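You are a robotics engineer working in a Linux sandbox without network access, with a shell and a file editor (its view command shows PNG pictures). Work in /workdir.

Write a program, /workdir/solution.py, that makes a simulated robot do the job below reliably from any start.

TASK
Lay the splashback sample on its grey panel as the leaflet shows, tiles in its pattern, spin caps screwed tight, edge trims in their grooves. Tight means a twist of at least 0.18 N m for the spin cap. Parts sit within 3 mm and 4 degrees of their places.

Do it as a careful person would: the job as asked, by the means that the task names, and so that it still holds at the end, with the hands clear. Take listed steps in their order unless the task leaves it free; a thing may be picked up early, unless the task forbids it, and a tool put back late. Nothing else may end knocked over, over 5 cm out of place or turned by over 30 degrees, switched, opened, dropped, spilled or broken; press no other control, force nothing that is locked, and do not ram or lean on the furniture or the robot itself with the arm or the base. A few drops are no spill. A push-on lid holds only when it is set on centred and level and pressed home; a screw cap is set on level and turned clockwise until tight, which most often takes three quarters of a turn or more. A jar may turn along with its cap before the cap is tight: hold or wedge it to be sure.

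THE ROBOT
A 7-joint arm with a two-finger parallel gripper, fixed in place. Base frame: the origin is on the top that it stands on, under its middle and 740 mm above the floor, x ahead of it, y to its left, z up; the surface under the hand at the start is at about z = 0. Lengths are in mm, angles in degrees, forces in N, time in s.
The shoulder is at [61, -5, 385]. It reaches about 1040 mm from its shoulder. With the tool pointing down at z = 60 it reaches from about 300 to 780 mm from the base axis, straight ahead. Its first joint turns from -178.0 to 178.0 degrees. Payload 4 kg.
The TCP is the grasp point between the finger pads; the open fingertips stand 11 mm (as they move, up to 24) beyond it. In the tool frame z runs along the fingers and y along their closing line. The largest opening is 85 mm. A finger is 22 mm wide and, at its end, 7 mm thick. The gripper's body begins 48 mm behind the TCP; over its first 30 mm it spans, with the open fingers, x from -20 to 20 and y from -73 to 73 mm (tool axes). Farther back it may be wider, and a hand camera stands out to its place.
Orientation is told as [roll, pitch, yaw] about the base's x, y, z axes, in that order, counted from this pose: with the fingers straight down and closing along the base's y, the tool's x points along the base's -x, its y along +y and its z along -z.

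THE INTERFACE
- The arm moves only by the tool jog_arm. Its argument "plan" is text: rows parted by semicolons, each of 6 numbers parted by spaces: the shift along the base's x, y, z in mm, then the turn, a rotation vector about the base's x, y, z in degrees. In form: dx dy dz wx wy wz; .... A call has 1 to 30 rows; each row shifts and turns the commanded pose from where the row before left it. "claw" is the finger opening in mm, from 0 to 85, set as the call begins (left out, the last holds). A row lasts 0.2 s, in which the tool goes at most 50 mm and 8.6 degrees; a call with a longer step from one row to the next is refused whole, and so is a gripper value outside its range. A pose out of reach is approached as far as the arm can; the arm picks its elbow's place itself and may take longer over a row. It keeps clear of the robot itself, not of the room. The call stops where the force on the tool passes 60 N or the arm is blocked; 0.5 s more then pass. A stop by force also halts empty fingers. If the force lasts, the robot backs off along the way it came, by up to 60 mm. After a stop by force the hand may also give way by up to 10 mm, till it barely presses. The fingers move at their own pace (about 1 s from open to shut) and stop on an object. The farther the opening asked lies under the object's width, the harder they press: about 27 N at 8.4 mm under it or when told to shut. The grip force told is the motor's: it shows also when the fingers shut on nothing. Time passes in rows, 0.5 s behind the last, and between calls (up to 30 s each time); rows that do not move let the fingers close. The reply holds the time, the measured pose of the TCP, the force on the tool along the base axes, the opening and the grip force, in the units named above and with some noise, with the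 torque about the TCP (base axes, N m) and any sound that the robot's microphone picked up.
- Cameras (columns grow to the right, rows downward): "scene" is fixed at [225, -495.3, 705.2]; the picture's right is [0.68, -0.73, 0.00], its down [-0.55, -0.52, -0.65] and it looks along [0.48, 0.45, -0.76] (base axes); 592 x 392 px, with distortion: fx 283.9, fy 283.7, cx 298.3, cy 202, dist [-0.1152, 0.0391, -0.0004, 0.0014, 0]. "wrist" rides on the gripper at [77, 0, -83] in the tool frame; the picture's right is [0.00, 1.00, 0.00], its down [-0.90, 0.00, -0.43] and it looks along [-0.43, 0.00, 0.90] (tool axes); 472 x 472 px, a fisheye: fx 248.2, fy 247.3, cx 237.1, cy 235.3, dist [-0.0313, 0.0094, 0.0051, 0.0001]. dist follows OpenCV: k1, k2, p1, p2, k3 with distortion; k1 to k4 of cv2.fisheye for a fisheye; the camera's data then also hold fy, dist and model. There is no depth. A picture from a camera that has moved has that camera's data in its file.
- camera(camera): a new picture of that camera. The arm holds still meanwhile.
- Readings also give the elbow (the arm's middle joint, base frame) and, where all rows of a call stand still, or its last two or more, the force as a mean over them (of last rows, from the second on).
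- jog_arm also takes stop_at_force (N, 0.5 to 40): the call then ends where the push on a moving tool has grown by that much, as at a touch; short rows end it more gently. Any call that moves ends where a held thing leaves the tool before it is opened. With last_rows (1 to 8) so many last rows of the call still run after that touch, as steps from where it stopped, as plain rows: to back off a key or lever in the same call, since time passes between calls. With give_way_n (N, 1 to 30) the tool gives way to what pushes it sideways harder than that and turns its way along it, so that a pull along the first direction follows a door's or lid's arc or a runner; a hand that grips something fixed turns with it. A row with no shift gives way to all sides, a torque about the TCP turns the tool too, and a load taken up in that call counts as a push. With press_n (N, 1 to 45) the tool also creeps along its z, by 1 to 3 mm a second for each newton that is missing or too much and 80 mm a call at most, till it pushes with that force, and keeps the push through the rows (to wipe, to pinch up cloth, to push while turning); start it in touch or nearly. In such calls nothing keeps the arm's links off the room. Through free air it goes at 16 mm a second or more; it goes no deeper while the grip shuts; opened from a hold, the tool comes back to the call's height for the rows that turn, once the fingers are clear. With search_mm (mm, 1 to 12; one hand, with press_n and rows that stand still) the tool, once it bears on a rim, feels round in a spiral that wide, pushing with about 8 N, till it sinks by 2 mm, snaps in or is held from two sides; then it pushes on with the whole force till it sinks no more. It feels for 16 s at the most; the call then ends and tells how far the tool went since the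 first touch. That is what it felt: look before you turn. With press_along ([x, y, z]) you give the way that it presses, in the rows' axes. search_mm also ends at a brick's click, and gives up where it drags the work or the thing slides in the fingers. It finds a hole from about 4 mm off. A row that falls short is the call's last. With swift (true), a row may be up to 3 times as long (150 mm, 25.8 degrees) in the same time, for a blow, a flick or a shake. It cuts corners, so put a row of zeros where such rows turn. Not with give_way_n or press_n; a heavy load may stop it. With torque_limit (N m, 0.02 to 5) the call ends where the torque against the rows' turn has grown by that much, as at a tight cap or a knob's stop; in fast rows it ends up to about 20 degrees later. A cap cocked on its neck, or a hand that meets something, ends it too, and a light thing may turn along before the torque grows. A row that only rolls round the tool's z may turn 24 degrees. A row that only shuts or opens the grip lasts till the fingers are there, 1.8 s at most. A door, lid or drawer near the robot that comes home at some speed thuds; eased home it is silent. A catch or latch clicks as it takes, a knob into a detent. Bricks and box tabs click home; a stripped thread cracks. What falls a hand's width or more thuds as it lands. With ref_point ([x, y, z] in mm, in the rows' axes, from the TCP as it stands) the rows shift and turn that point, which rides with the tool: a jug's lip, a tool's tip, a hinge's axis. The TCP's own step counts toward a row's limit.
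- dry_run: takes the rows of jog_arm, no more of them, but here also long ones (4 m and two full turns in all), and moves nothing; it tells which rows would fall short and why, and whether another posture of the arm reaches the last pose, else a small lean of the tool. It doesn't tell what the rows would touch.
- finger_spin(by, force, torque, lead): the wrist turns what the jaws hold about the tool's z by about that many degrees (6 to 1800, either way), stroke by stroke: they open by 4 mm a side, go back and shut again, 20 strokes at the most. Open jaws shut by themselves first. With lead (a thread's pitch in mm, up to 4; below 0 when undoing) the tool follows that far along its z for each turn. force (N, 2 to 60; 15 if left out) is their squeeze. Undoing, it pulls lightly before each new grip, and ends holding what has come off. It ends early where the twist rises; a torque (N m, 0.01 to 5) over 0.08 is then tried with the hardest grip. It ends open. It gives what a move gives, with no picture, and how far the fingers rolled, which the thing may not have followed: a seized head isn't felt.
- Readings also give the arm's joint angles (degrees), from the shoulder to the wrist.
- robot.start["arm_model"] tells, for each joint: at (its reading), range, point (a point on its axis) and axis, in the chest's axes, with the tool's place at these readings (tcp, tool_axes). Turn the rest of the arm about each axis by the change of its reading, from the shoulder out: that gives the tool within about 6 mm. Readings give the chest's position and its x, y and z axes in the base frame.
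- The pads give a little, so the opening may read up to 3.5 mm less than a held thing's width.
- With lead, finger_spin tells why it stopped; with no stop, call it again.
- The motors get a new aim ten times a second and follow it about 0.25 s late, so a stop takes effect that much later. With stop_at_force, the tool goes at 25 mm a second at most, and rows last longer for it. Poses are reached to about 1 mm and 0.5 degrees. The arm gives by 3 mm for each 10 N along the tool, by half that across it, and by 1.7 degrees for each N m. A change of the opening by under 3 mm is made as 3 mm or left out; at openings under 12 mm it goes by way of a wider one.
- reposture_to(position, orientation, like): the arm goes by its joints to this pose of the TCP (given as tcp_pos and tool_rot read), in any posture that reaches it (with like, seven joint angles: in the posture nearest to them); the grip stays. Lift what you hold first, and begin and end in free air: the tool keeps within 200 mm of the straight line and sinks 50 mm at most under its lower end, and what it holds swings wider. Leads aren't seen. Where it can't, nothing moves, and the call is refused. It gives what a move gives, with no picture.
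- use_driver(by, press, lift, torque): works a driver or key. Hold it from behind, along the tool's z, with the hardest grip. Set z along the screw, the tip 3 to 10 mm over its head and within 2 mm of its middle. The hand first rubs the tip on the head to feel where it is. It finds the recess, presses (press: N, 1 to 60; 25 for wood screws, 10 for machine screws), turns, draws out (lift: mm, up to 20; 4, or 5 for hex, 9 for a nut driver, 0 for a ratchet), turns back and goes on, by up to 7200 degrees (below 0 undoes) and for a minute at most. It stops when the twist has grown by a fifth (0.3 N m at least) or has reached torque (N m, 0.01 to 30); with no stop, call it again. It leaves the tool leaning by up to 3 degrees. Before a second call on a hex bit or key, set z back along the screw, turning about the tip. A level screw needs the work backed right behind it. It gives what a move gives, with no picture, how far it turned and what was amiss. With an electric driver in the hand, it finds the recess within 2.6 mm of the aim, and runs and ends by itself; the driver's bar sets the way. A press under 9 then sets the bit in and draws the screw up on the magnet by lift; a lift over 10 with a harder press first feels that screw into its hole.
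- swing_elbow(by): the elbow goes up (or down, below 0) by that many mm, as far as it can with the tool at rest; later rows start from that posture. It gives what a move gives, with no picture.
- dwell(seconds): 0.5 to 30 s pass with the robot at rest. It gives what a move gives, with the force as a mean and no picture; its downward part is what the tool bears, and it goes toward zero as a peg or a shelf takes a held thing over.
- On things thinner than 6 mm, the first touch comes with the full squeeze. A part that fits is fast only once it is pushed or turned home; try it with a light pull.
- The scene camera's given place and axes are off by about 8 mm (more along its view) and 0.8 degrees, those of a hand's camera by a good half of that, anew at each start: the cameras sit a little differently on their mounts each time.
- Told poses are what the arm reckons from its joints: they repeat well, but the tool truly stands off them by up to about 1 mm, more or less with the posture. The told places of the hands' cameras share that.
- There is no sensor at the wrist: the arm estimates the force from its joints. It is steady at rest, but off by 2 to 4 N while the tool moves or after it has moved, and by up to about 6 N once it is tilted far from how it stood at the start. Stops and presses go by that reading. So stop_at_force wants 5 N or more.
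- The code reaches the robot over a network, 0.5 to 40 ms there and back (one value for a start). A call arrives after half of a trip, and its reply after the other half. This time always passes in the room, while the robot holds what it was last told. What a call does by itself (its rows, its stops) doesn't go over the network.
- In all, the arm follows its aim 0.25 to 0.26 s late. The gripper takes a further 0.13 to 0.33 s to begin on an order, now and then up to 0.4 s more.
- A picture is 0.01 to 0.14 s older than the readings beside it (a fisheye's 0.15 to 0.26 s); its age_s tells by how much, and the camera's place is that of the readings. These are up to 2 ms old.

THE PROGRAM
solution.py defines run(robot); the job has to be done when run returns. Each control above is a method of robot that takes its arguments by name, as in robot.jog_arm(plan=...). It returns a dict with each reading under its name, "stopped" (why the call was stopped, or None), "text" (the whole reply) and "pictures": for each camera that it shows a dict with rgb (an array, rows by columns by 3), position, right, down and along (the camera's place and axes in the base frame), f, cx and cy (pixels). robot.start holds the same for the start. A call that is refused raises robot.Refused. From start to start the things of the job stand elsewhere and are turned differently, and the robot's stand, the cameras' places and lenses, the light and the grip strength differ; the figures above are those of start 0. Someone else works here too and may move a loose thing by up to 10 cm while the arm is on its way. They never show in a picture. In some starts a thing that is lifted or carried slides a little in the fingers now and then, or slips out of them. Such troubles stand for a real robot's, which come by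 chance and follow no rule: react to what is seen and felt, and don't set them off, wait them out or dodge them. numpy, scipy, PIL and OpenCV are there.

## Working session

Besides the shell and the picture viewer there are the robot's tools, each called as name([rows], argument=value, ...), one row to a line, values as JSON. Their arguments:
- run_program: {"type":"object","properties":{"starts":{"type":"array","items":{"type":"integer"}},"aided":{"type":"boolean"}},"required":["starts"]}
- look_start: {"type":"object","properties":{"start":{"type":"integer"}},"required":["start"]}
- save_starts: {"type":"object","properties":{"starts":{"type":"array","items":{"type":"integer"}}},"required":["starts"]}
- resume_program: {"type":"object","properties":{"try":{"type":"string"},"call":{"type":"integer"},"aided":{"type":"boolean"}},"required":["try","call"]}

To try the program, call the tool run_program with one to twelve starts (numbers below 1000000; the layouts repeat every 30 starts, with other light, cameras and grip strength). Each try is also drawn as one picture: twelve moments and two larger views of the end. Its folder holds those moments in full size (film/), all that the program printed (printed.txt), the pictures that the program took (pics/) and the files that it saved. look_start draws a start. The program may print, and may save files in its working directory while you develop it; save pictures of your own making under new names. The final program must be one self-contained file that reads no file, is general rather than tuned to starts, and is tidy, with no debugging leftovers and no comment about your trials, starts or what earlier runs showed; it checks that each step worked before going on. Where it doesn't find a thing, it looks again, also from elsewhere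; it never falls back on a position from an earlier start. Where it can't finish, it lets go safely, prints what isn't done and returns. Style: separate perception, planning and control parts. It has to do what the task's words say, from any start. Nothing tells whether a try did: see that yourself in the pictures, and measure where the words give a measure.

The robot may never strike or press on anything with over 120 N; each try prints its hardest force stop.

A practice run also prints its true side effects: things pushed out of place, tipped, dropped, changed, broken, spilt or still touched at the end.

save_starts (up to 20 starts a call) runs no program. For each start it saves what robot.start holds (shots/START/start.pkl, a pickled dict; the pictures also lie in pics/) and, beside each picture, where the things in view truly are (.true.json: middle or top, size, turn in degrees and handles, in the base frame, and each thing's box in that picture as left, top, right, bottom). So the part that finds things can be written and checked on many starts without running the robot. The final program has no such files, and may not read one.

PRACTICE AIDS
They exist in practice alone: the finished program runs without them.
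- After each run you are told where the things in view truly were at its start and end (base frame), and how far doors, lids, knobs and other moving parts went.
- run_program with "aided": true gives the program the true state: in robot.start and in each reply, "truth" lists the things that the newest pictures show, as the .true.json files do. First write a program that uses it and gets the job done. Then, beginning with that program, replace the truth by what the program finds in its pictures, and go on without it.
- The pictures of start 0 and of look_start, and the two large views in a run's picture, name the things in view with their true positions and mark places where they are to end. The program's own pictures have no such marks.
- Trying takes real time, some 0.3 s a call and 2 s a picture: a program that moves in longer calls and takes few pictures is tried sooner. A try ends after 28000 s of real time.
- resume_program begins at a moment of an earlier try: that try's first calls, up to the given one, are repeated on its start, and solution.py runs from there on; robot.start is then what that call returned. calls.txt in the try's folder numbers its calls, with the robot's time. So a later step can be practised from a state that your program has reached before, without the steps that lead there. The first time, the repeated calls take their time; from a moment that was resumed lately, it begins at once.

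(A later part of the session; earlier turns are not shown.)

```bash
cd /workdir && cat src/n_plan.py src/p_arm.py src/x_exp.py src/z_run.py
```

```text
PICK_RISE, EASY, REGRASP = 50.0, 9.0, 4.0       # the last two are costs: of a plain transfer, and of putting a part down on the way
UPRIGHT, ON_END = [np.eye(3)], [turn(Y, 90), turn(Y, -90)]
TIPPED = [turn(axis, tip) for axis in (X, Y) for tip in (-55, -28, 28, 55)]     # a tile that is let go so falls flat on its back


class Planner:
    """Chooses how to take a part so that it can also be set down where it has to go."""

    def __init__(self, router):
        self.router, self.kinematics, self.room = router, router.kinematics, router.room

    def plausible(self, tools):
        """A quick test of tool poses: the wrist is within reach and well above the table, and the jaws are not on edge."""
        wrist = tools[:, :3, 3] - self.kinematics.hand * tools[:, :3, 2]
        reach = np.linalg.norm(wrist - self.kinematics.shoulder, axis=1)
        return (wrist[:, 2] > 150) & (tools[:, 2, 2] < -0.1) & (np.abs(tools[:, 2, 1]) < 0.55) \
            & (reach > 225) & (reach < self.kinematics.upper + self.kinematics.fore)

    def reach(self, tools, ways, near):
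        """For each tool pose the cost of getting there from the end of its way, and the posture at that end."""
        cost, postures, usable = np.full(len(tools), np.inf), np.zeros((len(tools), 7)), self.plausible(tools)
        if usable.any():
            ends = tools.copy()
            ends[:, :3, 3] += ways
            (low, low_strain), (high, high_strain) = (self.kinematics.postures(T[usable]) for T in (tools, ends))
            travel = np.abs(high - np.broadcast_to(near, postures.shape)[usable, None]) @ JOINT_COST
            total = np.maximum(low_strain, high_strain) + travel + (np.abs(high - low).max(2) / 25) ** 3
            pick = np.arange(len(total)), total.argmin(1)
            links = self.kinematics.links(np.r_[low[pick], high[pick]])
            room = np.min([box.distance(links).min(1) for box in self.room.furniture()], 0).reshape(2, -1).min(0)
            cost[usable], postures[usable] = np.where(room > ARM_RADIUS + 20, total[pick], np.inf), high[pick]
        return cost, postures

    @staticmethod
    def ways(tools, rise, tall):
        """The hand comes down in the plane of its pads; to a part that stands on end it comes along its fingers."""
        ways = Z - tools[:, :3, 1] * tools[:, 2, 1, None]
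        return np.where(np.reshape(tall, (-1, 1)), -tools[:, :3, 2] * 70, ways * rise / np.maximum(ways[:, 2:], 0.5))

    def stop(self, part, width, tool, way, posture, extras, least):
        """The stop with the widest opening, by one of the extras, that leaves the hand room, and its cost; None if there is no room."""
        obstacles = self.room.obstacles(part)
        for extra in extras:
            opening = min(85, round(width + extra))
            points = apply(tool, np.r_[hand_points(opening, 5.0), hand_points(round(width), 8.0)])
            tips = points[:, 2] < tool[2, 3] + 5
            room = min(clearance(points[tips] if tips.any() else points, obstacles, 5),
                       *(clearance(points[~tips] + way * share, obstacles, 9) - 4 for share in (0, 0.5, 1)))
            if room >= least:
                return Stop(tool, way, posture, opening), (5 - room) / 5 + (extras[0] - extra) / 12
        return None, np.inf

    def picks(self, part, T, near, grasps=None):
        """The ways to take the part from the pose T, as (cost, grasp, stop)."""
        rising = np.concatenate([apply(shifted(T, Z * rise), part.shape.points) for rise in (8, 30, PICK_RISE)])
        above = ROBOT_STAND + [box for other in self.room.loose() if other is not part for box in other.boxes()]
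        if clearance(rising, above) < -2:
            return []
        grasps = grasps or grasps_of(part.shape)
        tools = T @ np.array([grasp.H for grasp in grasps])
        ways = self.ways(tools, PICK_RISE, part.shape.stands_tall(T))
        costs, postures = self.reach(tools, ways, near)
        found = []
        for n in np.flatnonzero(np.isfinite(costs)):
            stop, tightness = self.stop(part, grasps[n].width, tools[n], ways[n], postures[n], (22, 12, 7), 1.0)
            tried = sum(np.all(np.less(apart(grasps[n].H, other.H), (10, 15))) for other in part.tried)
            found += [(costs[n] + lean_of(tools[n]) / 20 + tightness + grasps[n].cost + 1.5 * tried, grasps[n], stop)] if stop else []
        return found

    def transfers(self, part, picks, goal, count=1):
        """The cheapest few transfers to different targets of the goal that begin with one of the picks."""
        picks = [pick for pick in picks if pick[1].exact or not goal.slot]
        if not picks or not len(goal.targets):
            return []
        tools = np.concatenate([goal.tools(goal.targets, grasp) for _, grasp, _ in picks])
        which, where = np.divmod(np.arange(len(tools)), len(goal.targets))
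        drop = tools[:, 2, 3] - np.concatenate([goal.targets @ grasp.H for _, grasp, _ in picks])[:, 2, 3]
        costs = np.array([cost for cost, _, _ in picks])[which] + goal.costs[where] + drop / 3 + lean_of(tools) / (10 if goal.slot else 20)
        likely = [n for n in np.argsort(costs + 1e3 * ~self.plausible(tools))[:1500]]
        tools, which, where = tools[likely], which[likely], where[likely]
        ways = self.ways(tools, goal.rise, np.array([part.shape.stands_tall(T) for T in goal.targets])[where])
        extra, postures = self.reach(tools, ways, np.array([stop.posture for _, _, stop in picks])[which])
        costs, best = costs[likely] + extra, {}
        for n in np.argsort(costs)[:min(200, np.isfinite(costs).sum())]:
            if sum(other.cost <= costs[n] for other in best.values()) >= count:
                break
            if where[n] not in best or costs[n] < best[where[n]].cost:
                _, grasp, pick = picks[which[n]]
                place, tightness = self.stop(part, grasp.width, tools[n], ways[n], postures[n], (10, 6) if goal.slot else (16, 8), 0.2)
                if place and (where[n] not in best or costs[n] + tightness < best[where[n]].cost):
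                    best[where[n]] = Transfer(part, grasp, pick, place, goal, goal.targets[where[n]], costs[n] + tightness)
        return sorted(best.values(), key=lambda transfer: transfer.cost)[:count]

    def parking(self, part, turns):
        """A goal of free level places at a handy distance, with the part turned in one of the given ways."""
        heights, shape, targets = self.room.heights(part), part.shape, []
        spots = apply(self.room.leaflet, lattice(range(-450, 451, 25), range(-375, -24, 25), [0]))
        handy, count = (570, 7) if shape.stands_tall(pose(R=turns[0])) else (480, 4)
        costs = np.abs(np.hypot(*spots[:, :2].T) - handy) / 80 + np.linalg.norm(spots - part.middle, axis=1) / 500
        for R, yaw in itertools.product(turns, range(0, 360, 30)):
            heading, chosen = flat_pose(0, 0, 0, yaw + yaw_of(self.room.leaflet)), []
            for margin in (40, 20):
                under = heights(spots[:, None] + Box(heading, (np.ptp(shape.points @ R.T, axis=0) / 2 + margin) * (1, 1, 0)).surface(9.0))
                level = (np.ptp(under, axis=1) < 0.5) & (under[:, 0] <= TRAY_TOP)
                for n in np.flatnonzero(level)[np.argsort(costs[level])]:
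                    if len(chosen) < count and all(np.linalg.norm(spots[n] - spots[m]) > 70 for m in chosen):
                        chosen.append(n)
                        targets.append((shape.resting(heading[:3, :3] @ R, *spots[n, :2], under[n, 0]), costs[n] + (40 - margin) / 20))
        return Goal(targets, PICK_RISE)

    def unloading(self, part, grasp, here):
        """A goal at which a part can be put down as it is held: in one of the usual ways, or else so that it sinks as little as can be."""
        hanging = [turn(Y, lean) @ TOOL_DOWN @ grasp.H[:3, :3].T for lean in range(-70, 71, 10)]
        hanging.sort(key=lambda R: (R @ part.shape.middle)[2] - np.min(part.shape.points @ R[2]) - 20 * R[2, 2])
        usual = [ON_END, UPRIGHT] if part.shape.ends else [UPRIGHT, TIPPED] if part.shape is TILE else [UPRIGHT]
        goals = (self.parking(part, turns) for turns in usual + [[R] for R in hanging])
        return next((goal for goal in goals if self.transfers(part, [(0, grasp, here)], goal)), None)

    def retaking(self, part, targets, near):
        """For each pose of a part that is not upright, a rough cost of taking it so that it can be turned upright."""
        grasps = grasp_family([pose(Z * TRIM_HEIGHT)], 12, [(0, 7, 0)], (-20, 20)) if part.shape.ends else grasps_of(part.shape)
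        holds = np.array([grasp.H for grasp in grasps if grasp.cost < 0.6 and grasp.H[2, 2] < -0.55])
        tools = (targets[:, None] @ holds).reshape(-1, 4, 4)
        ways = self.ways(tools, PICK_RISE, len(targets) and part.shape.stands_tall(targets[0]))
        return self.reach(tools, ways, near)[0].reshape(-1, len(holds)).min(1, initial=50)

    def direct(self, part, T, goal, near):
        exact = [grasp for grasp in grasps_of(part.shape) if grasp.exact]
        return next(iter(self.transfers(part, self.picks(part, T, near, exact), goal)), None)

    def next_transfer(self, part, goal, near):
        """The transfer that brings the part to the goal or, if that is awkward, to where it can be taken better; None if there is none."""
        best, is_trim = self.direct(part, part.T, goal, near), bool(part.shape.ends)
        if best and best.cost < EASY:
            return best
        picks, places = self.picks(part, part.T, near), self.parking(part, ON_END if is_trim else UPRIGHT)
        if is_trim:
            places.costs += self.retaking(part, places.targets, near)
        for step in self.transfers(part, picks, places, 6 if is_trim else 2):
            then = self.direct(part, step.target, goal, step.place.posture)
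            cost = REGRASP * (1 + 2 * is_trim) + 0.3 * step.cost + then.cost if then else np.inf
            if cost < (best.cost if best else np.inf):
                best = step._replace(cost=cost)
        if not best and part.shape is CAP and part.T[2, 2] < -0.5:      # upside down: a quarter turn comes first
            best = next(iter(self.transfers(part, picks, self.parking(part, ON_END))), None)
        return best

    def aside(self, part, near):
        """A transfer that just brings the part into the open, a tile face up if it can; None if there is none."""
        picks, as_it_lies = self.picks(part, part.T, near), [part.shape.resting_turn(part.T)]
        for turns in (UPRIGHT, TIPPED, ON_END, as_it_lies) if part.shape is TILE else (as_it_lies,):
            places = self.parking(part, turns)
            if part.shape in (POST, CAP) and abs(turns[0][2, 2]) < 0.5:
                places.costs += self.retaking(part, places.targets, near)
            for step in self.transfers(part, picks, places):
                return step
        return None

    def shove(self, part, near, least):
        """A push from the side with the shut fingertips, after which there are so many ways to take the part; None if there is none."""
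        points, obstacles = apply(part.T, part.shape.points), self.room.obstacles(part)
        room = min(clearance(points + Z * 2.5, obstacles), 1) - 0.7
        directions = [turn(Z, yaw_of(part.T) + heading) @ X for heading in range(0, 360, 30 if part.shape in (POST, CAP) else 90)]
        directions.sort(key=lambda direction: abs(np.hypot(*(part.middle + direction * 40)[:2]) - 480))
        for distance, direction in itertools.product((20, 40, 70, 110) if least else (35,), directions):
            if any(clearance(points + Z * 2.5 + direction * step, obstacles) < room for step in range(4, distance + 1, 4)) \
                    or least and len(self.picks(part, shifted(part.T, direction * distance), near)) < least:
                continue
            in_line = points[np.abs((points - part.middle) @ np.cross(Z, direction)) < 9]
            for height in np.arange(in_line[:, 2].min() + 2.5, in_line[:, 2].max() - 1, 2):
                back = np.min((in_line[in_line[:, 2] > height] - part.middle) @ direction)
                stop = self.push(part, np.r_[(part.middle + direction * back)[:2], height], direction, 5, near, distance)
                if stop:
                    return Shove(part, stop, direction * (5 + distance))
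        return None

    def freeing(self, parts, near):
        """A step that makes room round one of the parts: it or a neighbour is carried off, or else shoved; None if there is none."""
        points = np.concatenate([apply(part.T, part.shape.points) for part in parts])
        gaps = {other: clearance(points + Z * 100, [box.moved(pose(Z * 100)) for box in other.boxes()]) for other in self.room.loose()}
        close = sorted((other for other in gaps if other not in parts and gaps[other] < 16), key=gaps.get)
        steps = itertools.chain((self.aside(part, near) for part in parts + close),
                                (self.shove(part, near, least) for least in (9, 0) for part in parts + close))
        return next(filter(None, steps), None)

    def next_step(self, slot, near):
        """The next transfer or shove toward filling the slot; None if there is none. What lies loose on the panel is seen to first."""
        room, goal = self.room, slot.goal(self.room.panel)
        for part in filter(room.on_panel, room.loose()):
            step = (part.kind == slot.kind and self.next_transfer(part, goal, near)) or self.aside(part, near)
            if step or clearance(apply(room.panel @ slot.local, slot.shape.points), part.boxes()) < 0:
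                return step or self.freeing([part], near)
        parts = room.loose(slot.kind)
        easiest = min(filter(None, (self.direct(part, part.T, goal, near) for part in parts)), key=lambda plan: plan.cost, default=None)
        steps = (self.next_transfer(part, goal, near) for part in ([easiest.part] if easiest else parts))
        return next(filter(None, steps), None) or (self.freeing(parts, near) if parts else None)

    def strokes(self, cap, near):
        """How to turn a cap that will sit at the pose `cap`: the stop at which each stroke begins, and the stroke's angle."""
        options = list(itertools.product(grasp_family([pose(Z * CAP_HEIGHT)], 27.3, [(0, 13, 0)], (0, -8, 8, -16, 16, -24, 24, -32, 32, -40, 40)),
                                         range(0, 180, 15), (120, 90, 60)))
        tools = np.array([[cap @ flat_pose(0, 0, 0, yaw - sweep * share) @ grasp.H for share in (0, 0, 0.33, 0.67, 1)] for grasp, yaw, sweep in options])
        tools[:, 0, 2, 3] += PICK_RISE
        q, strain = (a.reshape(tools.shape[:2] + a.shape[1:]) for a in self.kinematics.postures(tools))
        jumps = np.abs(np.diff(q, axis=1)) / (25, 25, 25, 25, 35, 25, 65)
        total = strain.max(1) + np.sum(jumps.max(3) ** 3, 1) + np.abs(q[:, 0] - near) @ JOINT_COST
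        costs = total.min(1) + lean_of(tools[:, 1]) / 5 + np.array([(120 - sweep) / 40 for _, _, sweep in options])
        for n in np.argsort(costs)[:np.isfinite(costs).sum()]:
            posture, on_post = q[n, 0, total[n].argmin()], [part for part in self.room.parts if np.hypot(*(part.T - cap)[:2, 3]) < 6]
            stops = [self.stop(on_post, 27.3, tool, Z * PICK_RISE, posture, (10,), 2.0)[0] for tool in tools[n, 1:]]
            if all(stops):
                return stops[0], options[n][2]
        return None, 0

    def push(self, part, point, direction, run_up, near, onward=0):
        """The stop from which the shut fingertips, moved by run_up along the direction, just reach the point; None if there is none.

        From there they must also have room to go on by the distance `onward`.
        """
        heading, options = yaw_of(part.T) if direction[2] else np.degrees(np.arctan2(direction[1], direction[0])), []
        for yaw, ahead, aside in itertools.product((0, 90, 180, 270), (0, -15, -30, 15, 30), (0, -15, 15, -30, 30, -45, 45)):
            R = turn(Z, heading) @ turn(Y, -ahead) @ turn(X, aside) @ turn(Z, yaw) @ TOOL_DOWN
            points = hand_points(0, 2.0) @ R.T
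            points = points[points[:, 2] < points[:, 2].min() + TILE_HEIGHT - 2.5]
            front = points[points @ direction > np.max(points @ direction) - 0.3].mean(0)
            options.append(pose(point - direction * run_up - np.r_[front[:2], points[:, 2].min()], R))
        tools = np.array(options)
        costs, postures = self.reach(tools, Z * PICK_RISE, near)
        costs += lean_of(tools) / 8
        for n in np.argsort(costs)[:np.isfinite(costs).sum()]:
            stop, _ = self.stop(None, 0, tools[n], Z * PICK_RISE, postures[n], (0,), 1.0)
            ends = np.array([shifted(tools[n], direction * step) for step in np.linspace(run_up, run_up + onward, onward // 15 + 1 + bool(onward))])
            if stop and np.isfinite(self.kinematics.postures(ends)[1].min(1)).all() \
                    and all(self.stop(part, 0, end, stop.way, stop.posture, (0,), 0.0)[0] for end in ends):
                return stop
        return None


# ========================================================================= control

class Trouble(Exception):
    """A step did not go as planned."""


class Arm:
    """The robot's controls. `aim` is the commanded pose, to which the rows of a jog add.

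    `part` is what the hand holds and `grasp` how; every move checks that it is still there.
    """

    def __init__(self, robot, router):
        self.robot, self.router, self.state = robot, router, robot.start
        self.aim, self.optics = self.tool, Optics()
        self.part = self.grasp = None
        self.came_from = self.tool[:3, 3]

    @property
    def tool(self):
        return pose(self.state["tcp_pos"], Rotation.from_euler("xyz", self.state["tool_rot"], degrees=True).as_matrix() @ TOOL_DOWN)

    @property
    def joints(self):
        return np.array(self.state["joint angles"], float)

    @property
    def gap(self):
        return float(np.clip(self.state["finger_gap"], 0, 85))

    @property
    def body(self):
        """Points on the hand and on what it holds, in the tool frame."""
        hand = hand_points(round(self.gap), 11.0)
        return np.r_[hand, apply(inverse(self.grasp.H), self.part.shape.points[::3])] if self.part else hand

    def command(self, name, **arguments):
        """Run a control; returns why it was stopped, or None."""
        self.came_from = self.tool[:3, 3]
        self.state = getattr(self.robot, name)(**arguments)
        if self.state["stopped"]:
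            self.aim = self.tool
        if self.part and self.gap < self.grasp.width - 4:
            self.router.room.forget(self.part)
            self.part = None
            raise Trouble("the part slipped out of the fingers")
        return self.state["stopped"]

    def follow(self, poses, step=20.0, turn_step=6.0, **options):
        """Move through the poses in straight lines, by at most so much a row; returns why it was stopped, or None."""
        rows = []
        for a, b in zip([self.aim] + poses, poses):
            distance, angle = apart(a, b)
            count = int(max(distance / step, angle / turn_step) + 0.999) or 1
            rows += [(difference(a, b) / count, between(a, b, (k + 1) / count)) for k in range(count)]
        for first in range(0, len(rows), 30):
            batch = rows[first:first + 30]
            self.aim = batch[-1][1]
            stopped = self.command("jog_arm", plan=";".join(" ".join("%.3f" % v for v in row) for row, _ in batch), **options)
            if stopped:
                return stopped
        return None

    def move(self, *poses, step=15.0):
        if self.follow(list(poses), step):
            raise Trouble("the hand was stopped")

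    def home_in(self, T):
        """Come down to the pose T, always by the same way, so that the joints' lag can be made up for."""
        aim = T
        for _ in range(4):
            self.move(nudged(aim, np.array([2, 2, 7, 0, 0, 1.0])), shifted(aim, Z * 5), aim, step=4.0)
            error = difference(self.tool, T)
            if np.linalg.norm(error[:2]) < 0.25 and abs(error[5]) < 0.15:
                return
            aim = nudged(aim, error)

    def feel(self, way, force=7.0, step=3.0):
        """Move along the way; returns whether the tool met something. A stop counts if a second push gets no farther."""
        end, stopped_at = shifted(self.aim, way), None
        while self.follow([end], step, stop_at_force=force):
            if stopped_at is not None and apart(stopped_at, self.tool)[0] < 2:
                return True
            stopped_at = self.tool
        return False

    def wiggle_in(self):
        """Press down and feel round in a spiral till the held part sinks; then take the pressure off."""
        self.command("jog_arm", plan="0 0 0 0 0 0;0 0 0 0 0 0", press_n=12.0, search_mm=3.0, press_along=[0, 0, -1])
        self.aim = self.tool

    def grip(self, gap):
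        self.follow([self.aim], claw=float(np.clip(gap, 0, 85)))

    def let_go(self, gap):
        self.part = None
        self.grip(gap)

    def travel(self, postures):
        """Go by the joints to the first of the postures to which there is a clear way."""
        for goal in itertools.islice(postures, 5):
            route = self.router.route(self.joints, goal, self.body)
            try:
                for q in route or []:
                    self.aim = self.router.kinematics.forward(q[None])[0][0]
                    angles = Rotation.from_matrix(self.aim[:3, :3] @ TOOL_DOWN).as_euler("xyz", degrees=True)
                    if self.command("reposture_to", position=self.aim[:3, 3].tolist(), orientation=angles.tolist(), like=q.tolist()):
                        raise Trouble("the arm was stopped on its way")
            except self.robot.Refused:
                self.aim = self.tool
                continue
            if route is not None:
                return
        raise Trouble("there is no clear way")

    def look(self):
        self.command("dwell", seconds=0.5)
        return View(self.robot.camera(camera="wrist")["pictures"]["wrist"], self.tool, round(self.gap), self.optics)

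    def look_at(self, point, height, yaws=None):
        self.travel(self.router.viewpoints(np.array(point, float), height, self.joints, self.body, yaws))
        return self.look()

import re, pickle, time, traceback, base64, zlib
LOG=[]; TAG=['']; OUT=open('trace.txt','w'); NCALL=[0]
def trace(*a):
    print('#',*[('%.2f'%x if isinstance(x,(float,np.floating)) else x) for x in a],file=OUT,flush=True)
def look(self):
    self.command("dwell", seconds=0.5)
    o=self.robot.camera(camera="wrist"); NCALL[0]+=1
    LOG.append(dict(pic=o['pictures']['wrist'],state={k:v for k,v in self.state.items() if k not in('pictures','truth')},tag=TAG[0],truth=o.get('truth'),call=NCALL[0]))
    print('   pic',len(LOG)-1,file=OUT)
    return View(o["pictures"]["wrist"], self.tool, round(self.gap), self.optics)
Arm.look=look
_command=Arm.command
def command(self,name,**k):
    NCALL[0]+=1
    try: r=_command(self,name,**k)
    except self.robot.Refused as e:
        print('   REFUSED',name,np.round(k.get('position',0)),np.round(k.get('like',0)),e,file=OUT); raise
    s=self.state; extra=[l for l in s['text'].split('\n') if l.split(':')[0].strip() not in ('t','tcp_pos','tool_rot','force','torque','finger_gap','grip_force','joint angles','elbow','chest position','chest axes','')]
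    if name!='dwell' or 'heard' in s['text']: print('  ',NCALL[0],name[:4],s['t'],s['tcp_pos'],s['tool_rot'],'F',s['force'],'M',s['torque'][2],'g',s['finger_gap'],s['grip_force'],np.round(s['joint angles']).astype(int).tolist() if name[0]=='r' else '',{a:b for a,b in k.items() if a not in('plan','position','orientation','like')} or '',r or '',re.sub(r'joints allow.*?\]|mean force.*?\]|the commanded pose.*?got\.?','',' '.join(extra))[:420],file=OUT,flush=True)
    return r
Arm.command=command
np.set_printoptions(precision=2,suppress=True,linewidth=170)
def snap(job):
    r=job.room
    return dict(panel=r.panel,leaflet=r.leaflet,trays=[T for _,T in r.trays],parts=[(p.kind,p.T,p.score,p.slot and p.slot.name) for p in r.parts],mount=job.arm.optics.mount,grey=job.arm.optics.grey,kinds=[s.kind for s in job.slots],call=NCALL[0],aim=job.arm.aim)
PAT={(-1, -1): 'green', (-1, 0): 'cream', (-1, 1): 'blue', (0, -1): 'cream', (0, 0): 'blue', (0, 1): 'green', (1, -1): 'blue', (1, 0): 'green', (1, 1): 'cream'}
def restore(job,S):
    r=job.room; r.panel,r.leaflet,r.unexplored=S['panel'],S['leaflet'],0.0; r.trays=list(zip((TILE_TRAY,PARTS_TRAY),S['trays'])); job.slots=slots_for(PAT)
    job.arm.optics.mount,job.arm.optics.grey=S['mount'],S['grey']; job.arm.aim=S['aim']; NCALL[0]=S['call']; r.parts=[]
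    for k,T,sc,sl in S['parts']:
        p=Part(k,T,sc); p.slot=next((s for s in job.slots if s.name==sl),None); r.parts.append(p)
SNAPS={}
def dump(job):
    pickle.dump(dict(log=LOG,snaps=SNAPS,**snap(job)),open('log.pkl','wb'))

def true_near(p,name=""):
    name="tile" if name in COLOURS else name
    tr=LOG[-1].get('truth') or []
    c=[t for t in tr if name in t['name']]
    if not c: return None
    t=min(c,key=lambda t:np.linalg.norm(np.array(t['centre'])-p)); return 'T%s y%d t%d'%(t['centre'],t['yaw'],t['tilt']) if np.linalg.norm(np.array(t['centre'])-p)<60 else None
def resumed(robot,call=None):
    st=dict(robot.start); st.update(SNAP['start'])
    class P:
        start=st; Refused=robot.Refused
        def __getattr__(s,n): return getattr(robot,n)
    if 'tcp_pos' not in st: st.update({k:v for k,v in robot.dwell(seconds=0.5).items() if k!='pictures'})
    job=Job(P()); restore(job,SNAP)
    if call: job.arm.aim=job.arm.tool; NCALL[0]=call
    return job
def mark(job,slot):
    name=slot.name if slot else 'end'; TAG[0]=name; SNAPS.setdefault(name,snap(job)); SNAPS[NCALL[0]]=snap(job); trace('=====',name,NCALL[0])
def main(robot,job=None):
    try:
        if job: job.assemble()
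        else:
            job=Job(robot); TAG[0]='high'; job.find_work(); TAG[0]='cal'; job.calibrate(); TAG[0]='survey'; job.survey(); prepare(job); job.assemble()
    except Trouble as t: print('Giving up',t); trace('GIVING UP',t)
    except Exception: traceback.print_exc(file=OUT); print(traceback.format_exc()[-200:])
    try: job.finish()
    except Exception: traceback.print_exc(file=OUT); print(traceback.format_exc()[-200:])
    dump(job)
def prepare(job): pass


def run(robot):
    job = Job(robot)
    try:
        job.work()
    except Trouble as trouble:
        print(f"Giving up: {trouble}.")
    job.finish()
```

```bash
cd /workdir && cat src/f_room.py
```

```text
KIT = {"blue": (TILE, "blue", 3), "green": (TILE, "green", 3), "cream": (TILE, "cream", 3), "cap": (CAP, "red", 4),
       "long trim": (LONG_TRIM, "grey", 1), "short trim": (SHORT_TRIM, "grey", 2), "post": (POST, "grey", 4)}
ROBOT_STAND = [Box.span((-100, 123), (-131, 220), (76, 103)), Box.span((-105, 105), (-105, 105), (0, 76)),
               Box.span((-90, -20), (137, 207), (0, 900)), Box.span((-85, 115), (-85, 85), (0, 330))]
LEAFLET_SHEET = Box.span((-218, 218), (0, 310), (-25, 1)).moved(SHEET)
FURNITURE = [LEAFLET_SHEET, Box.span((-218, 218), (60, 240), (0, 105)), Box.span((-260, 420), (215, 800), (0, 450))]
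BEHIND_ROBOT = Box.span((-1500, 1500), (-1500, -680), (0, 1500))
BENCH = Box.span((-565, 620), (-600, 195), (-50, 80))      # these four in the leaflet's frame


def paint_of(kind, T):
    """The paint that a part at the pose T shows from above."""
    return "bare" if KIT[kind][0] is TILE and T[2, 2] < -0.35 else KIT[kind][1]


class Part:
    """A part of the kit and where it is. `slot` is the place in the sample that it fills, if it does."""

    def __init__(self, kind, T, score):
        self.kind, self.T, self.score, self.slot = kind, T, score, None
        self.shape = KIT[kind][0]
        self.tried = []         # the grasps that have been tried on it as it lies
        self.studied = False    # whether it has been looked at from all sides since it was last touched

    @property
    def paint(self):
        return paint_of(self.kind, self.T)

    @property
    def middle(self):
        return apply(self.T, self.shape.middle)

    def boxes(self):
        return [box.moved(self.T) for box in self.shape.boxes]


class Room:
    """What is known of the things around the robot."""

    def __init__(self):
        self.panel = self.leaflet = None
        self.trays, self.parts = [], []
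        self.phantoms = []              # what looked like a part on the panel, though the fingers found nothing there
        self.dropped = []               # the kinds of the parts that have been lost from sight, the latest first
        self.unexplored = 275.0         # below this height there may be things that are not known yet

    def move_panel(self, T):
        T = shifted(T, Z * (PANEL_TOP - T[2, 3]))
        for part in self.parts:
            if part.slot:
                part.T = T @ inverse(self.panel) @ part.T
        self.panel = T

    def sample(self):
        """The shape of the panel with the tiles that are laid on it."""
        shape, placed = Shape("sample", PANEL.boxes), [part for part in self.parts if part.slot]
        shape.hiders = [box.moved(part.slot.local) for part in placed for box in part.shape.hiders or part.shape.boxes[:1]]
        shape.step, shape.edges, shape.rounded = 8.0, PANEL.edges, PANEL.rounded
        for x, y in (part.slot.local[:2, 3] for part in placed if part.shape is TILE):
            shape.rectangle((x - 49.55, x + 49.55), (y - 24.55, y + 24.55), TILE_HEIGHT, plain=True)
        return shape

    def furniture(self):
        return [] if self.leaflet is None else [box.moved(self.leaflet) for box in FURNITURE]

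    def tall_things(self):
        return self.furniture() + [box for box in self.part_boxes() if box.high[2] > 120]

    def floors(self):
        things = self.trays + ([] if self.panel is None else [(PANEL, self.panel)])
        return [box.moved(T) for shape, T in things for box in shape.boxes]

    def part_boxes(self, but=None):
        """The boxes of all parts but one, or but those of a list."""
        return [box for part in self.parts if part not in (but if isinstance(but, list) else [but]) for box in part.boxes()]

    def loose(self, kind=None):
        return [part for part in self.parts if not part.slot and kind in (None, part.kind)]

    def heights(self, but):
        """A function that gives, for points, the height of the highest thing at that place."""
        image = np.zeros((1000, 1000), np.float32)
        for box in sorted(ROBOT_STAND + self.furniture() + self.floors() + self.part_boxes(but), key=lambda box: box.high[2]):
            cv2.fillConvexPoly(image, cv2.convexHull(np.round(box.corners()[:, :2] / 2 + 500).astype(np.int32)), float(box.high[2]))
        return lambda points: sample(image, np.round(points[..., :2] / 2 + 500))

    def obstacles(self, but=None):
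        unknown = [] if self.leaflet is None else [BEHIND_ROBOT.moved(self.leaflet)]
        if self.unexplored:
            unknown.append(Box.span((-2000, 2000), (-2000, 2000), (0, self.unexplored)))
        return ROBOT_STAND + self.furniture() + self.floors() + self.part_boxes(but) + unknown

    def levels(self, point, reach):
        """The heights of what a thing near the point may rest on."""
        tiles = [box for part in self.parts if part.shape is TILE and tilt_of(part.T) < 2 for box in part.boxes() if box.high[2] < point[2] + 2]
        boxes = [box for box in self.floors() + tiles if box.distance(np.r_[point[:2], box.T[2, 3]]) < reach]
        covered = any(box.grown((-reach, -reach, 1)).distance(np.r_[point[:2], box.high[2]]) < 0 for box in boxes)
        sunk = np.linalg.norm(np.array(POCKETS + SHORT_GROOVES + [LONG_GROOVE]) - apply(inverse(self.panel), point)[:2], axis=1).min() < 8
        return sorted({round(box.high[2]) for box in boxes} | (set() if covered else {0}) | ({PANEL_TOP - POCKET_DEPTH} if sunk else set()))

    def on_panel(self, part):
        return np.all(np.abs(apply(inverse(self.panel) @ part.T, part.shape.points))[:, :2] < PANEL.boxes[0].half[:2], 1).any()

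    def missing(self, kind):
        return KIT[kind][2] - sum(part.kind == kind for part in self.parts)

    def forget(self, part):
        self.parts = [other for other in self.parts if other is not part]
        self.dropped = [part.kind] + [kind for kind in self.dropped if kind != part.kind]

    def add(self, part, views):
        """Take in a part. If the kit is complete already, it must be a known one that has been moved here from near by."""
        def distance(other):
            return np.linalg.norm(other.middle - part.middle)

        if any(other.kind == part.kind and distance(other) < 15 for other in self.phantoms):
            return False
        if self.missing(part.kind) <= 0:
            stale = [other for other in self.loose(part.kind) if distance(other) < 130 and not any(self.in_sight(other, view) for view in views)]
            if part.score < 0.42 or not stale:
                return False
            self.parts.remove(min(stale, key=distance))
        self.parts.append(part)
        return True

    def in_sight(self, part, view):
        """Whether the picture shows most of the part, from near by and from above."""
        points, eye = part.shape.skin(part.T), view.pose[:3, 3]
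        if part.shape.stands_tall(part.T):
            return np.mean(view.shows(apply(part.T, part.shape.points))) > 0.3 and np.linalg.norm(eye - part.middle) < 300
        hidden = np.any([box.hides(points, eye) for box in self.hiders(part.middle, part)], 0)
        return np.mean(view.shows(points) & ~hidden) > 0.5 and unit(eye - part.middle)[2] > 0.5

    def hiders(self, point, but=None, reach=60):
        near = [box for box in self.part_boxes(but) if box.distance(point) < reach]
        return near + ROBOT_STAND[:1] + self.furniture()[:1]


def attitudes(shape, heading):
    """The ways in which a part may be turned: first the usual ones, then the rare ones."""
    def turned(headings, tips, rolls=(0,)):
        return [turn(Z, a) @ turn(X, b) @ turn(Z, c) for a in headings for b in tips for c in rolls]

    if shape is TILE:
        return turned(heading + np.arange(0, 180, 6), [0]), \
            turned(heading + np.arange(0, 180, 10), (-15, 15)) + turned(heading + np.arange(0, 180, 10), (-12, 12), [90])
    if shape is POST:
        return turned(range(0, 90, 10), [0]), \
            turned(range(0, 360, 12), (99, 85)) + turned(range(0, 360, 20), (25, 60), (0, 30, 60))
    if shape is CAP:
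        return turned([0], [0]), turned(range(0, 180, 12), [90]) + turned(range(0, 360, 30), (25, 60))
    return turned(heading + np.arange(-3, 3.1, 1), (0, 90, -90)), turned(heading + np.arange(-6, 6.1, 1.5), (180, 45, -45, 135, -135))


def fallen(heading, face_down):
    """All the ways in which a tile may come to lie after a fall, as one list."""
    tips = [(0, 0)] + list(itertools.product(range(0, 360, 45), (10, 22, 35, 48, 62, 78)))
    return [[turn(Z, heading + yaw) @ turn(turn(Z, axis) @ X, tip) @ turn(X, 180 * face_down) for yaw in range(0, 180, 9) for axis, tip in tips]]


def seen_through(shape, T, views, room):
    """The share of the panel's marks that show although a thing at the pose T would hide them."""
    found, count = 0.0, 10
    for view in views:
        relative = inverse(view.pose) @ room.panel
        marks = Matches(view, PANEL, relative, 1.5)
        hidden = shape.boxes[0].moved(T).grown(-1).hides(apply(room.panel, marks.points), view.pose[:3, 3])
        found, count = found + np.sum(marks.weight * hidden * (np.abs(marks.errors(relative)) < 0.8)), count + hidden.sum()
    return found / count


def judge(kind, T, views, room, but=None, free=ANY_WAY, reaches=(5, 3, 2, 1.5), stiffness=0.02):
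    """Fit a part of that kind near the pose T; returns its pose and a score from its edges and its colour."""
    shape, paint = KIT[kind][0], paint_of(kind, T)
    point = apply(T, shape.middle)
    T, score = fit(shape, T, views, free, reaches, stiffness, room.hiders(point, but, 60 + np.ptp(shape.points[:, 0]) / 2))
    colour = np.mean(sorted(painted(shape, T, np.zeros((1, 3)), [view], paint)[0] for view in views)[-2:])
    panel = PANEL.boxes[0].moved(shifted(room.panel, -Z * POCKET_DEPTH * (paint == "grey")))
    sunk = -min(clearance(apply(T, np.r_[shape.points, [shape.middle]]), room.part_boxes(but) + [panel]), 0)
    if shape.ends:
        score *= np.clip(1.5 - 2.5 * seen_through(shape, T, views, room), 0, 1)
    if shape.ends and abs(T[2, 2]) > 0.9:       # on edge, it looks much the same either way up
        tongue_up = fit(shape.ridge, T if T[2, 2] > 0 else T @ UPSET, views, SLIDING, (2, 1.5), 20)[1] > 0.22
        score *= 1 if tongue_up == (T[2, 2] < 0) else 0.65
    glare = 0.3 * (shape is TILE and but is not None)      # a known tile may look white in places
    return T, score * np.clip(colour / 0.8 + glare, 0, 1) * np.clip(1.6 - sunk / 4, 0, 1)


def supported(shape, T, room, but):
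    """Whether a thing at the pose T touches other things on all sides of its middle, without sinking into them."""
    points, middle = apply(T, shape.points), apply(T, shape.middle)
    gaps = np.min([points[:, 2]] + [box.distance(points) for box in room.floors() + room.hiders(middle, but, 160)], 0)
    around = (points[gaps < 2.5] - middle) @ np.array([turn(Z, a) @ X for a in range(0, 360, 30)]).T
    return gaps.min() > -2.5 and around.max(0, initial=-99).min() > -3


def settle(kind, T, score, views, room, but=None, others=()):
    """Parts mostly lie flat on a known level. That is tried near the pose T and near the others, and taken unless T is clearly better."""
    shape, fits = KIT[kind][0], []
    for start in (start for start in (T, *others) if shape.slope(start) < (25 if shape.ends else 9)):
        middle = apply(start, shape.middle)
        for guess in (shape.resting(shape.resting_turn(start), *middle[:2], level) for level in room.levels(middle, 12)):
            if abs(apply(guess, shape.middle)[2] - middle[2]) < 8:
                flat, flat_score = judge(kind, guess, views, room, but, RISING, (4, 2, 1.5), np.array([0.02, 0.02, 6, 0.02]))
                rise = flat[2, 3] - guess[2, 3]
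                fits.append((shifted(flat, -Z * rise), flat_score * np.clip(1.4 - abs(rise) / 4, 0, 1)))
    flat, flat_score = max(fits, key=lambda result: result[1], default=(T, 0))
    leans = shape.slope(T) > 9 or abs(T[2, 0]) > 0.02 if shape.ends else shape.slope(T) > 3
    if flat_score > (0.85 if leans and supported(shape, T, room, but) else 0.7) * score:
        T, score = flat, max(score, flat_score)
    if shape is CAP and 10 < tilt_of(T) < 170:      # it has no front: its y is taken to be level
        side = unit(np.cross(Z, T[:3, 2]))
        T = pose(T[:3, 3], np.c_[np.cross(side, T[:3, 2]), side, T[:3, 2]])
    return T, score


def identify(kind, paint, points, views, room, any_way):
    """The best pose of a part of that kind that makes a patch of the paint, given as points, and its score."""
    shape = KIT[kind][0]
    middle, heading, (length, _) = main_axis(points)
    views, size = facing(views, middle, 3), np.ptp(shape.points[:, 0])
    along, across = (max(12, abs(size - length) / 2 + 8) if size > 50 else 12), (21 if shape is TILE else 12)
    levels = np.array(room.levels(middle + Z * 20 * any_way, size / 2 + 8), float)
    shifts = lattice(np.arange(-along, along + 1, 3), np.arange(-across, across + 1, 3 if shape is TILE else 2), levels) @ turn(Z, heading).T
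    best = (None, 0.0)
    for turns in fallen(heading, paint == "bare") if any_way else attitudes(shape, heading):
        if views and best[1] < 0.5:
            guesses = search(shape, [shape.resting(R, *middle[:2], 0) for R in turns], shifts, views[:2], 16 if any_way else 5, paint)
            best = max([best] + [judge(kind, T, views, room) for T in guesses], key=lambda result: result[1])
    return settle(kind, *best, views, room) if best[1] else best


def patches(view, paint, room):
    """The patches of a paint that lie on the bench, each as points on the table's plane."""
    mask = view.paints[paint]
    if paint == "grey":
        outline = view.project(PANEL.boxes[0].moved(room.panel).grown(2).outline(10))
        on_panel = cv2.fillConvexPoly(np.zeros(mask.shape, np.uint8), cv2.convexHull(np.round(outline).astype(np.int32)), 1)
        green = view.rgb[..., 1].astype(np.uint8)
        mask = mask * ((on_panel == 0) | (green > 1.13 * cv2.medianBlur(green, 61)))
    eye, found = view.pose[:3, 3], []
    for pixels in blobs(cv2.morphologyEx(mask, cv2.MORPH_OPEN, np.ones((4, 4), np.uint8)), 40):
        points = view.ground(pixels[::len(pixels) // 400 + 1], 0.0)
        hidden = np.any([box.grown(4).hides(points, eye) for box in ROBOT_STAND + room.furniture()], 0)
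        keep = ~hidden & (BENCH.moved(room.leaflet).distance(points) < 0) & (unit(eye - points)[:, 2] > 0.55)
        if keep.mean() > 0.3:
            cut = sample(cv2.erode(view.clear, np.ones((7, 7)), borderValue=0), pixels).min() < 1 or not keep.all()
            found.append((cut, np.linalg.norm(points.mean(0) - eye), points[keep], len(pixels) / len(points), eye))
    return found


def discover(views, room, paint, kinds, any_way=False):
    """Add to the room those parts of the kinds that show the paint in the pictures and are not known yet.

    With `any_way` a tile is sought that has fallen, and may lie on top of others.
    """
    failed = []
    for *_, points, pixels_each, eye in sorted((p for view in views for p in patches(view, paint, room)), key=lambda p: p[:2]):
        while not any_way or (room.missing(kinds[0]) > 0 and len(failed) < 4):
            known = [box for part in room.parts if not any_way or part.paint == paint for box in part.boxes()]
            near = [box.grown(4) for box in known if box.distance(points).min() < 70]
            points = points[~np.any([box.hides(points, eye) for box in near] + [np.zeros(len(points))], 0)]
            area = len(points) * pixels_each * (np.linalg.norm(points.mean(0) - eye) / 248) ** 2 if len(points) > 8 else 0
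            if area < (1200 if KIT[kinds[0]][0] is TILE else 220):
                break
            floor = room.levels(points.mean(0), 1)[-1]
            raised = eye + (points - eye) * (1 - (floor + 16) / eye[2])
            middle, _, (length, _) = main_axis(raised)
            if sum(np.linalg.norm(middle - other) < 15 for other in failed) > 1:
                break
            fits = [(kind, *identify(kind, paint, raised, views, room, any_way)) for kind in kinds
                    if paint != "grey" or (length > 70) != (kind == "post") or 55 < length < 110]
            kind, T, score = max(fits, key=lambda result: result[2], default=(None, None, 0))
            if score < SURE * (1.5 if any_way else 1) or not room.add(Part(kind, T, score), views):
                failed.append(middle)
                break


def paint_share(part, views, room):
    """The largest share of the part's place that shows its colour in a picture; 0 where that colour may be something else's."""
    if part.paint == "grey" and (room.on_panel(part) or part.shape.stands_tall(part.T)):
        return 0.0
    return max(painted(part.shape, part.T, np.zeros((1, 3)), [view], part.paint)[0] for view in views)


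def study(trim, views, room):
    """Work out anew how a trim lies, from pictures taken all round it; returns False if it is not there."""
    shape, heading, fits = trim.shape, yaw_of(trim.T), []
    across = lattice([0], np.arange(-18, 19, 1.5), np.arange(0, max(27, trim.middle[2] + 9), 3)) @ turn(Z, heading).T
    for roll in range(0, 360, 45):
        poses = [shape.resting(turn(Z, heading + d) @ turn(X, roll), *trim.middle[:2], 0) for d in (-1.4, -0.7, 0, 0.7, 1.4)]
        T, _ = fit(shape, search(shape, poses, across, views, 1, trim.paint)[0], views)
        T = search(shape.ends, [T], np.outer(np.arange(-40, 41), T[:3, 0]), views, 1)[0]
        fits.append(judge(trim.kind, T, views, room, trim))
    fits.sort(key=lambda result: -result[1])
    T, score = settle(trim.kind, *fits[0], views, room, trim, [fits[0][0] @ UPSET] + [T for T, _ in fits[1:4]])
    if score >= SURE:
        trim.T, trim.score = T, score
    return score >= SURE


def track_trim(trim, views, room):
    """A trim mirrors its surroundings, so from a few pictures only a level shift is believed; of one on end, only a shift across the view."""
    if trim.shape.stands_tall(trim.T):
        across = unit(np.cross(Z, trim.middle - views[0].pose[:3, 3]))
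        T, score = fit(trim.shape, trim.T, views, np.r_[across, 0, 0, 0][None], stiffness=0.3)
    else:
        T, score = judge(trim.kind, trim.T, views, room, trim, SLIDING, stiffness=np.array([0.1, 0.1, 0.5]))
    trim.T = T if score >= SURE and apart(T, trim.T)[0] < 5 else trim.T
    trim.studied &= score >= 0.8 * SURE
    return score >= 0.8 * SURE or paint_share(trim, views, room) > 0.5


def track(part, views, room, also=()):
    """Bring a part's pose up to date, looking near it and near the poses `also`; returns False if the pictures show that it is no longer there."""
    seen = [view for view in facing(views, part.middle, 4) if room.in_sight(part, view)][:3]
    if not seen:
        return True
    if part.shape.ends:
        return track_trim(part, seen, room)
    near = [part.T, *also] + search(part.shape, [part.T], lattice(np.arange(-7.5, 8, 1.5), np.arange(-7.5, 8, 1.5), [0]), seen, 1, part.paint)
    T, score = max((judge(part.kind, guess, seen, room, part) for guess in near), key=lambda result: result[1])
    if score < 0.5 and part.shape in (POST, CAP):       # it may have been tipped
        tipped = [part.T @ pose(R=turn(Z, heading) @ turn(X, tip) @ turn(Z, -heading)) for heading in range(0, 360, 45) for tip in (9, 18)]
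        guesses = search(part.shape, tipped, lattice(range(-6, 7, 2), range(-6, 7, 2), (0, 2, 4, 6)), seen, 3)
        T, score = max([(T, score)] + [judge(part.kind, guess, seen, room, part) for guess in guesses], key=lambda result: result[1])
    T, score = settle(part.kind, T, score, seen, room, part, near)
    if score >= SURE and (len(seen) > 1 or score > 1.5 * fit(part.shape, part.T, seen, SLIDING, (1.5,), 50)[1]):
        part.T, part.score = T, score
        return True
    return fit(part.shape, part.T, seen, SLIDING, (2, 1.5))[1] >= 0.8 * SURE or paint_share(part, seen, room) > 0.8


def review(views, room):
    """Bring the loose parts up to date with new pictures: forget those that are gone, add those that have come."""
    for part in room.loose():
        if not track(part, views, room):
            room.forget(part)
    for paint in ("blue", "green", "red", "cream", "grey"):
        discover(views, room, paint, [kind for kind in KIT if KIT[kind][1] == paint])
    for kind in [kind for kind in room.dropped if KIT[kind][0] is TILE]:
        discover(views, room, kind, [kind], True)
        discover(views, room, "bare", [kind], True)
    room.dropped = [kind for kind in room.dropped if room.missing(kind) > 0]


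def relocate(shape, T, views, hiders=()):
    """The pose of a tray or the panel, and the score. If it is not clearly where it was, it is sought a hand's width around."""
    kept = fit(shape, T, views, SLIDING, (6, 3, 2), hiders=hiders)
    if kept[1] > 0.48:
        return kept
    poses = [T @ flat_pose(0, 0, 0, yaw) for yaw in np.arange(-36, 37, 1.5)]
    guesses = search(shape, poses, lattice(range(-120, 121, 4), range(-120, 121, 4), [0]), views, 4, points=100)
    moved = best_fit(shape, guesses, views, free=SLIDING, reaches=(6, 3, 2), hiders=hiders)
    return moved if moved[1] > max(1.3 * kept[1], 0.4) else kept


def track_panel(views, room, hiders=()):
    """The panel's pose as the pictures show it, and the score."""
    hiders = list(hiders) + [box for part in room.loose() if room.on_panel(part) for box in part.boxes()]
    rough, score = relocate(room.sample(), room.panel, views, hiders)
    placed = [box.moved(rough @ inverse(room.panel)) for part in room.parts if part.slot for box in part.boxes()]
    return fit(PANEL, rough, views, RISING, (2, 1.5), np.array([0.5, 0.5, 3, 2]), hiders + placed)[0], score


def track_trays(views, room, point):
    """Bring the pose of the tray under the point up to date, if there is one."""
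    for n, (shape, T) in enumerate(room.trays):
        if shape.boxes[0].moved(T).distance(point) < 30:
            hiders = ROBOT_STAND + room.furniture()
            T, score = relocate(shape, T, views, hiders)
            room.trays[n] = (shape, T) if score > SURE else room.trays[n]


def lengthwise(shape, T, view):
    """A trim's pose T, slid along its length if the picture clearly shows its end elsewhere."""
    way = np.r_[T[:3, 0], 0, 0, 0]
    fits = [fit(shape.ends, nudged(T, way * shift), [view], way[None], (1.5,), 5) for shift in range(-25, 26)]
    here, best = (max(some, key=lambda result: result[1]) for some in (fits[24:27], fits))
    return best[0] if best[1] > max(SURE, 1.35 * here[1] + 0.03) else T


def in_hand(part, grasp, view):
    """The grasp as the picture shows it, and its score. Between the pads a part can only slide and swivel.

    One picture hardly tells how deep and how level a grey part sits; of these only a clear swivel is believed.
    """
    axes, believed, grey = np.kron(np.eye(2), view.tool[:3, :3].T), view.tool @ inverse(grasp), part.paint == "grey"
    believed = lengthwise(part.shape, believed, view) if part.shape.ends else believed
    kept = fit(part.shape, believed, [view], axes, (3, 2, 1.5), np.array([1.5, 3, 5 + 55 * grey, 8, 4 + 56 * grey, 6]))
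    pads = view.tool @ pose(Z * 15)
    poses = [pads @ pose(R=turn(Y, a)) @ inverse(pads) @ believed for a in range(-42, 43, 3)]
    shifts = lattice(np.arange(-14, 15, 2), [0], np.arange(-4, 15, 2)) @ axes[:3, :3]
    guesses = [believed] + search(part.shape, poses, shifts, [view], 3, part.paint)
    slid = best_fit(part.shape, guesses, [view], free=axes, stiffness=np.array([0.05, 2, 0.05, 5, 0.1, 5]))
    clear = apart(slid[0], believed)[1] > 10 and slid[1] > max(1.3 * kept[1], 0.4) if grey else slid[1] > 1.15 * kept[1] + 0.03
    T, score = slid if clear else kept
    return inverse(T) @ view.tool, score


def on_tongue(part, grasp, view, panel):
    """The grasp of a trim that stands with its tongue on the panel, whose pose is taken from the same picture."""
    held = view.tool @ inverse(grasp)
    level = part.shape.resting(turn(Z, yaw_of(held)), *apply(held, part.shape.middle)[:2], panel[2, 3])
    T, _ = fit(part.shape, lengthwise(part.shape, level, view), [view], SLIDING, (3, 2, 1.5), np.array([0.5, 0.5, 3]))
    return inverse(shifted(T, Z * (PANEL_TOP - panel[2, 3]))) @ view.tool
```

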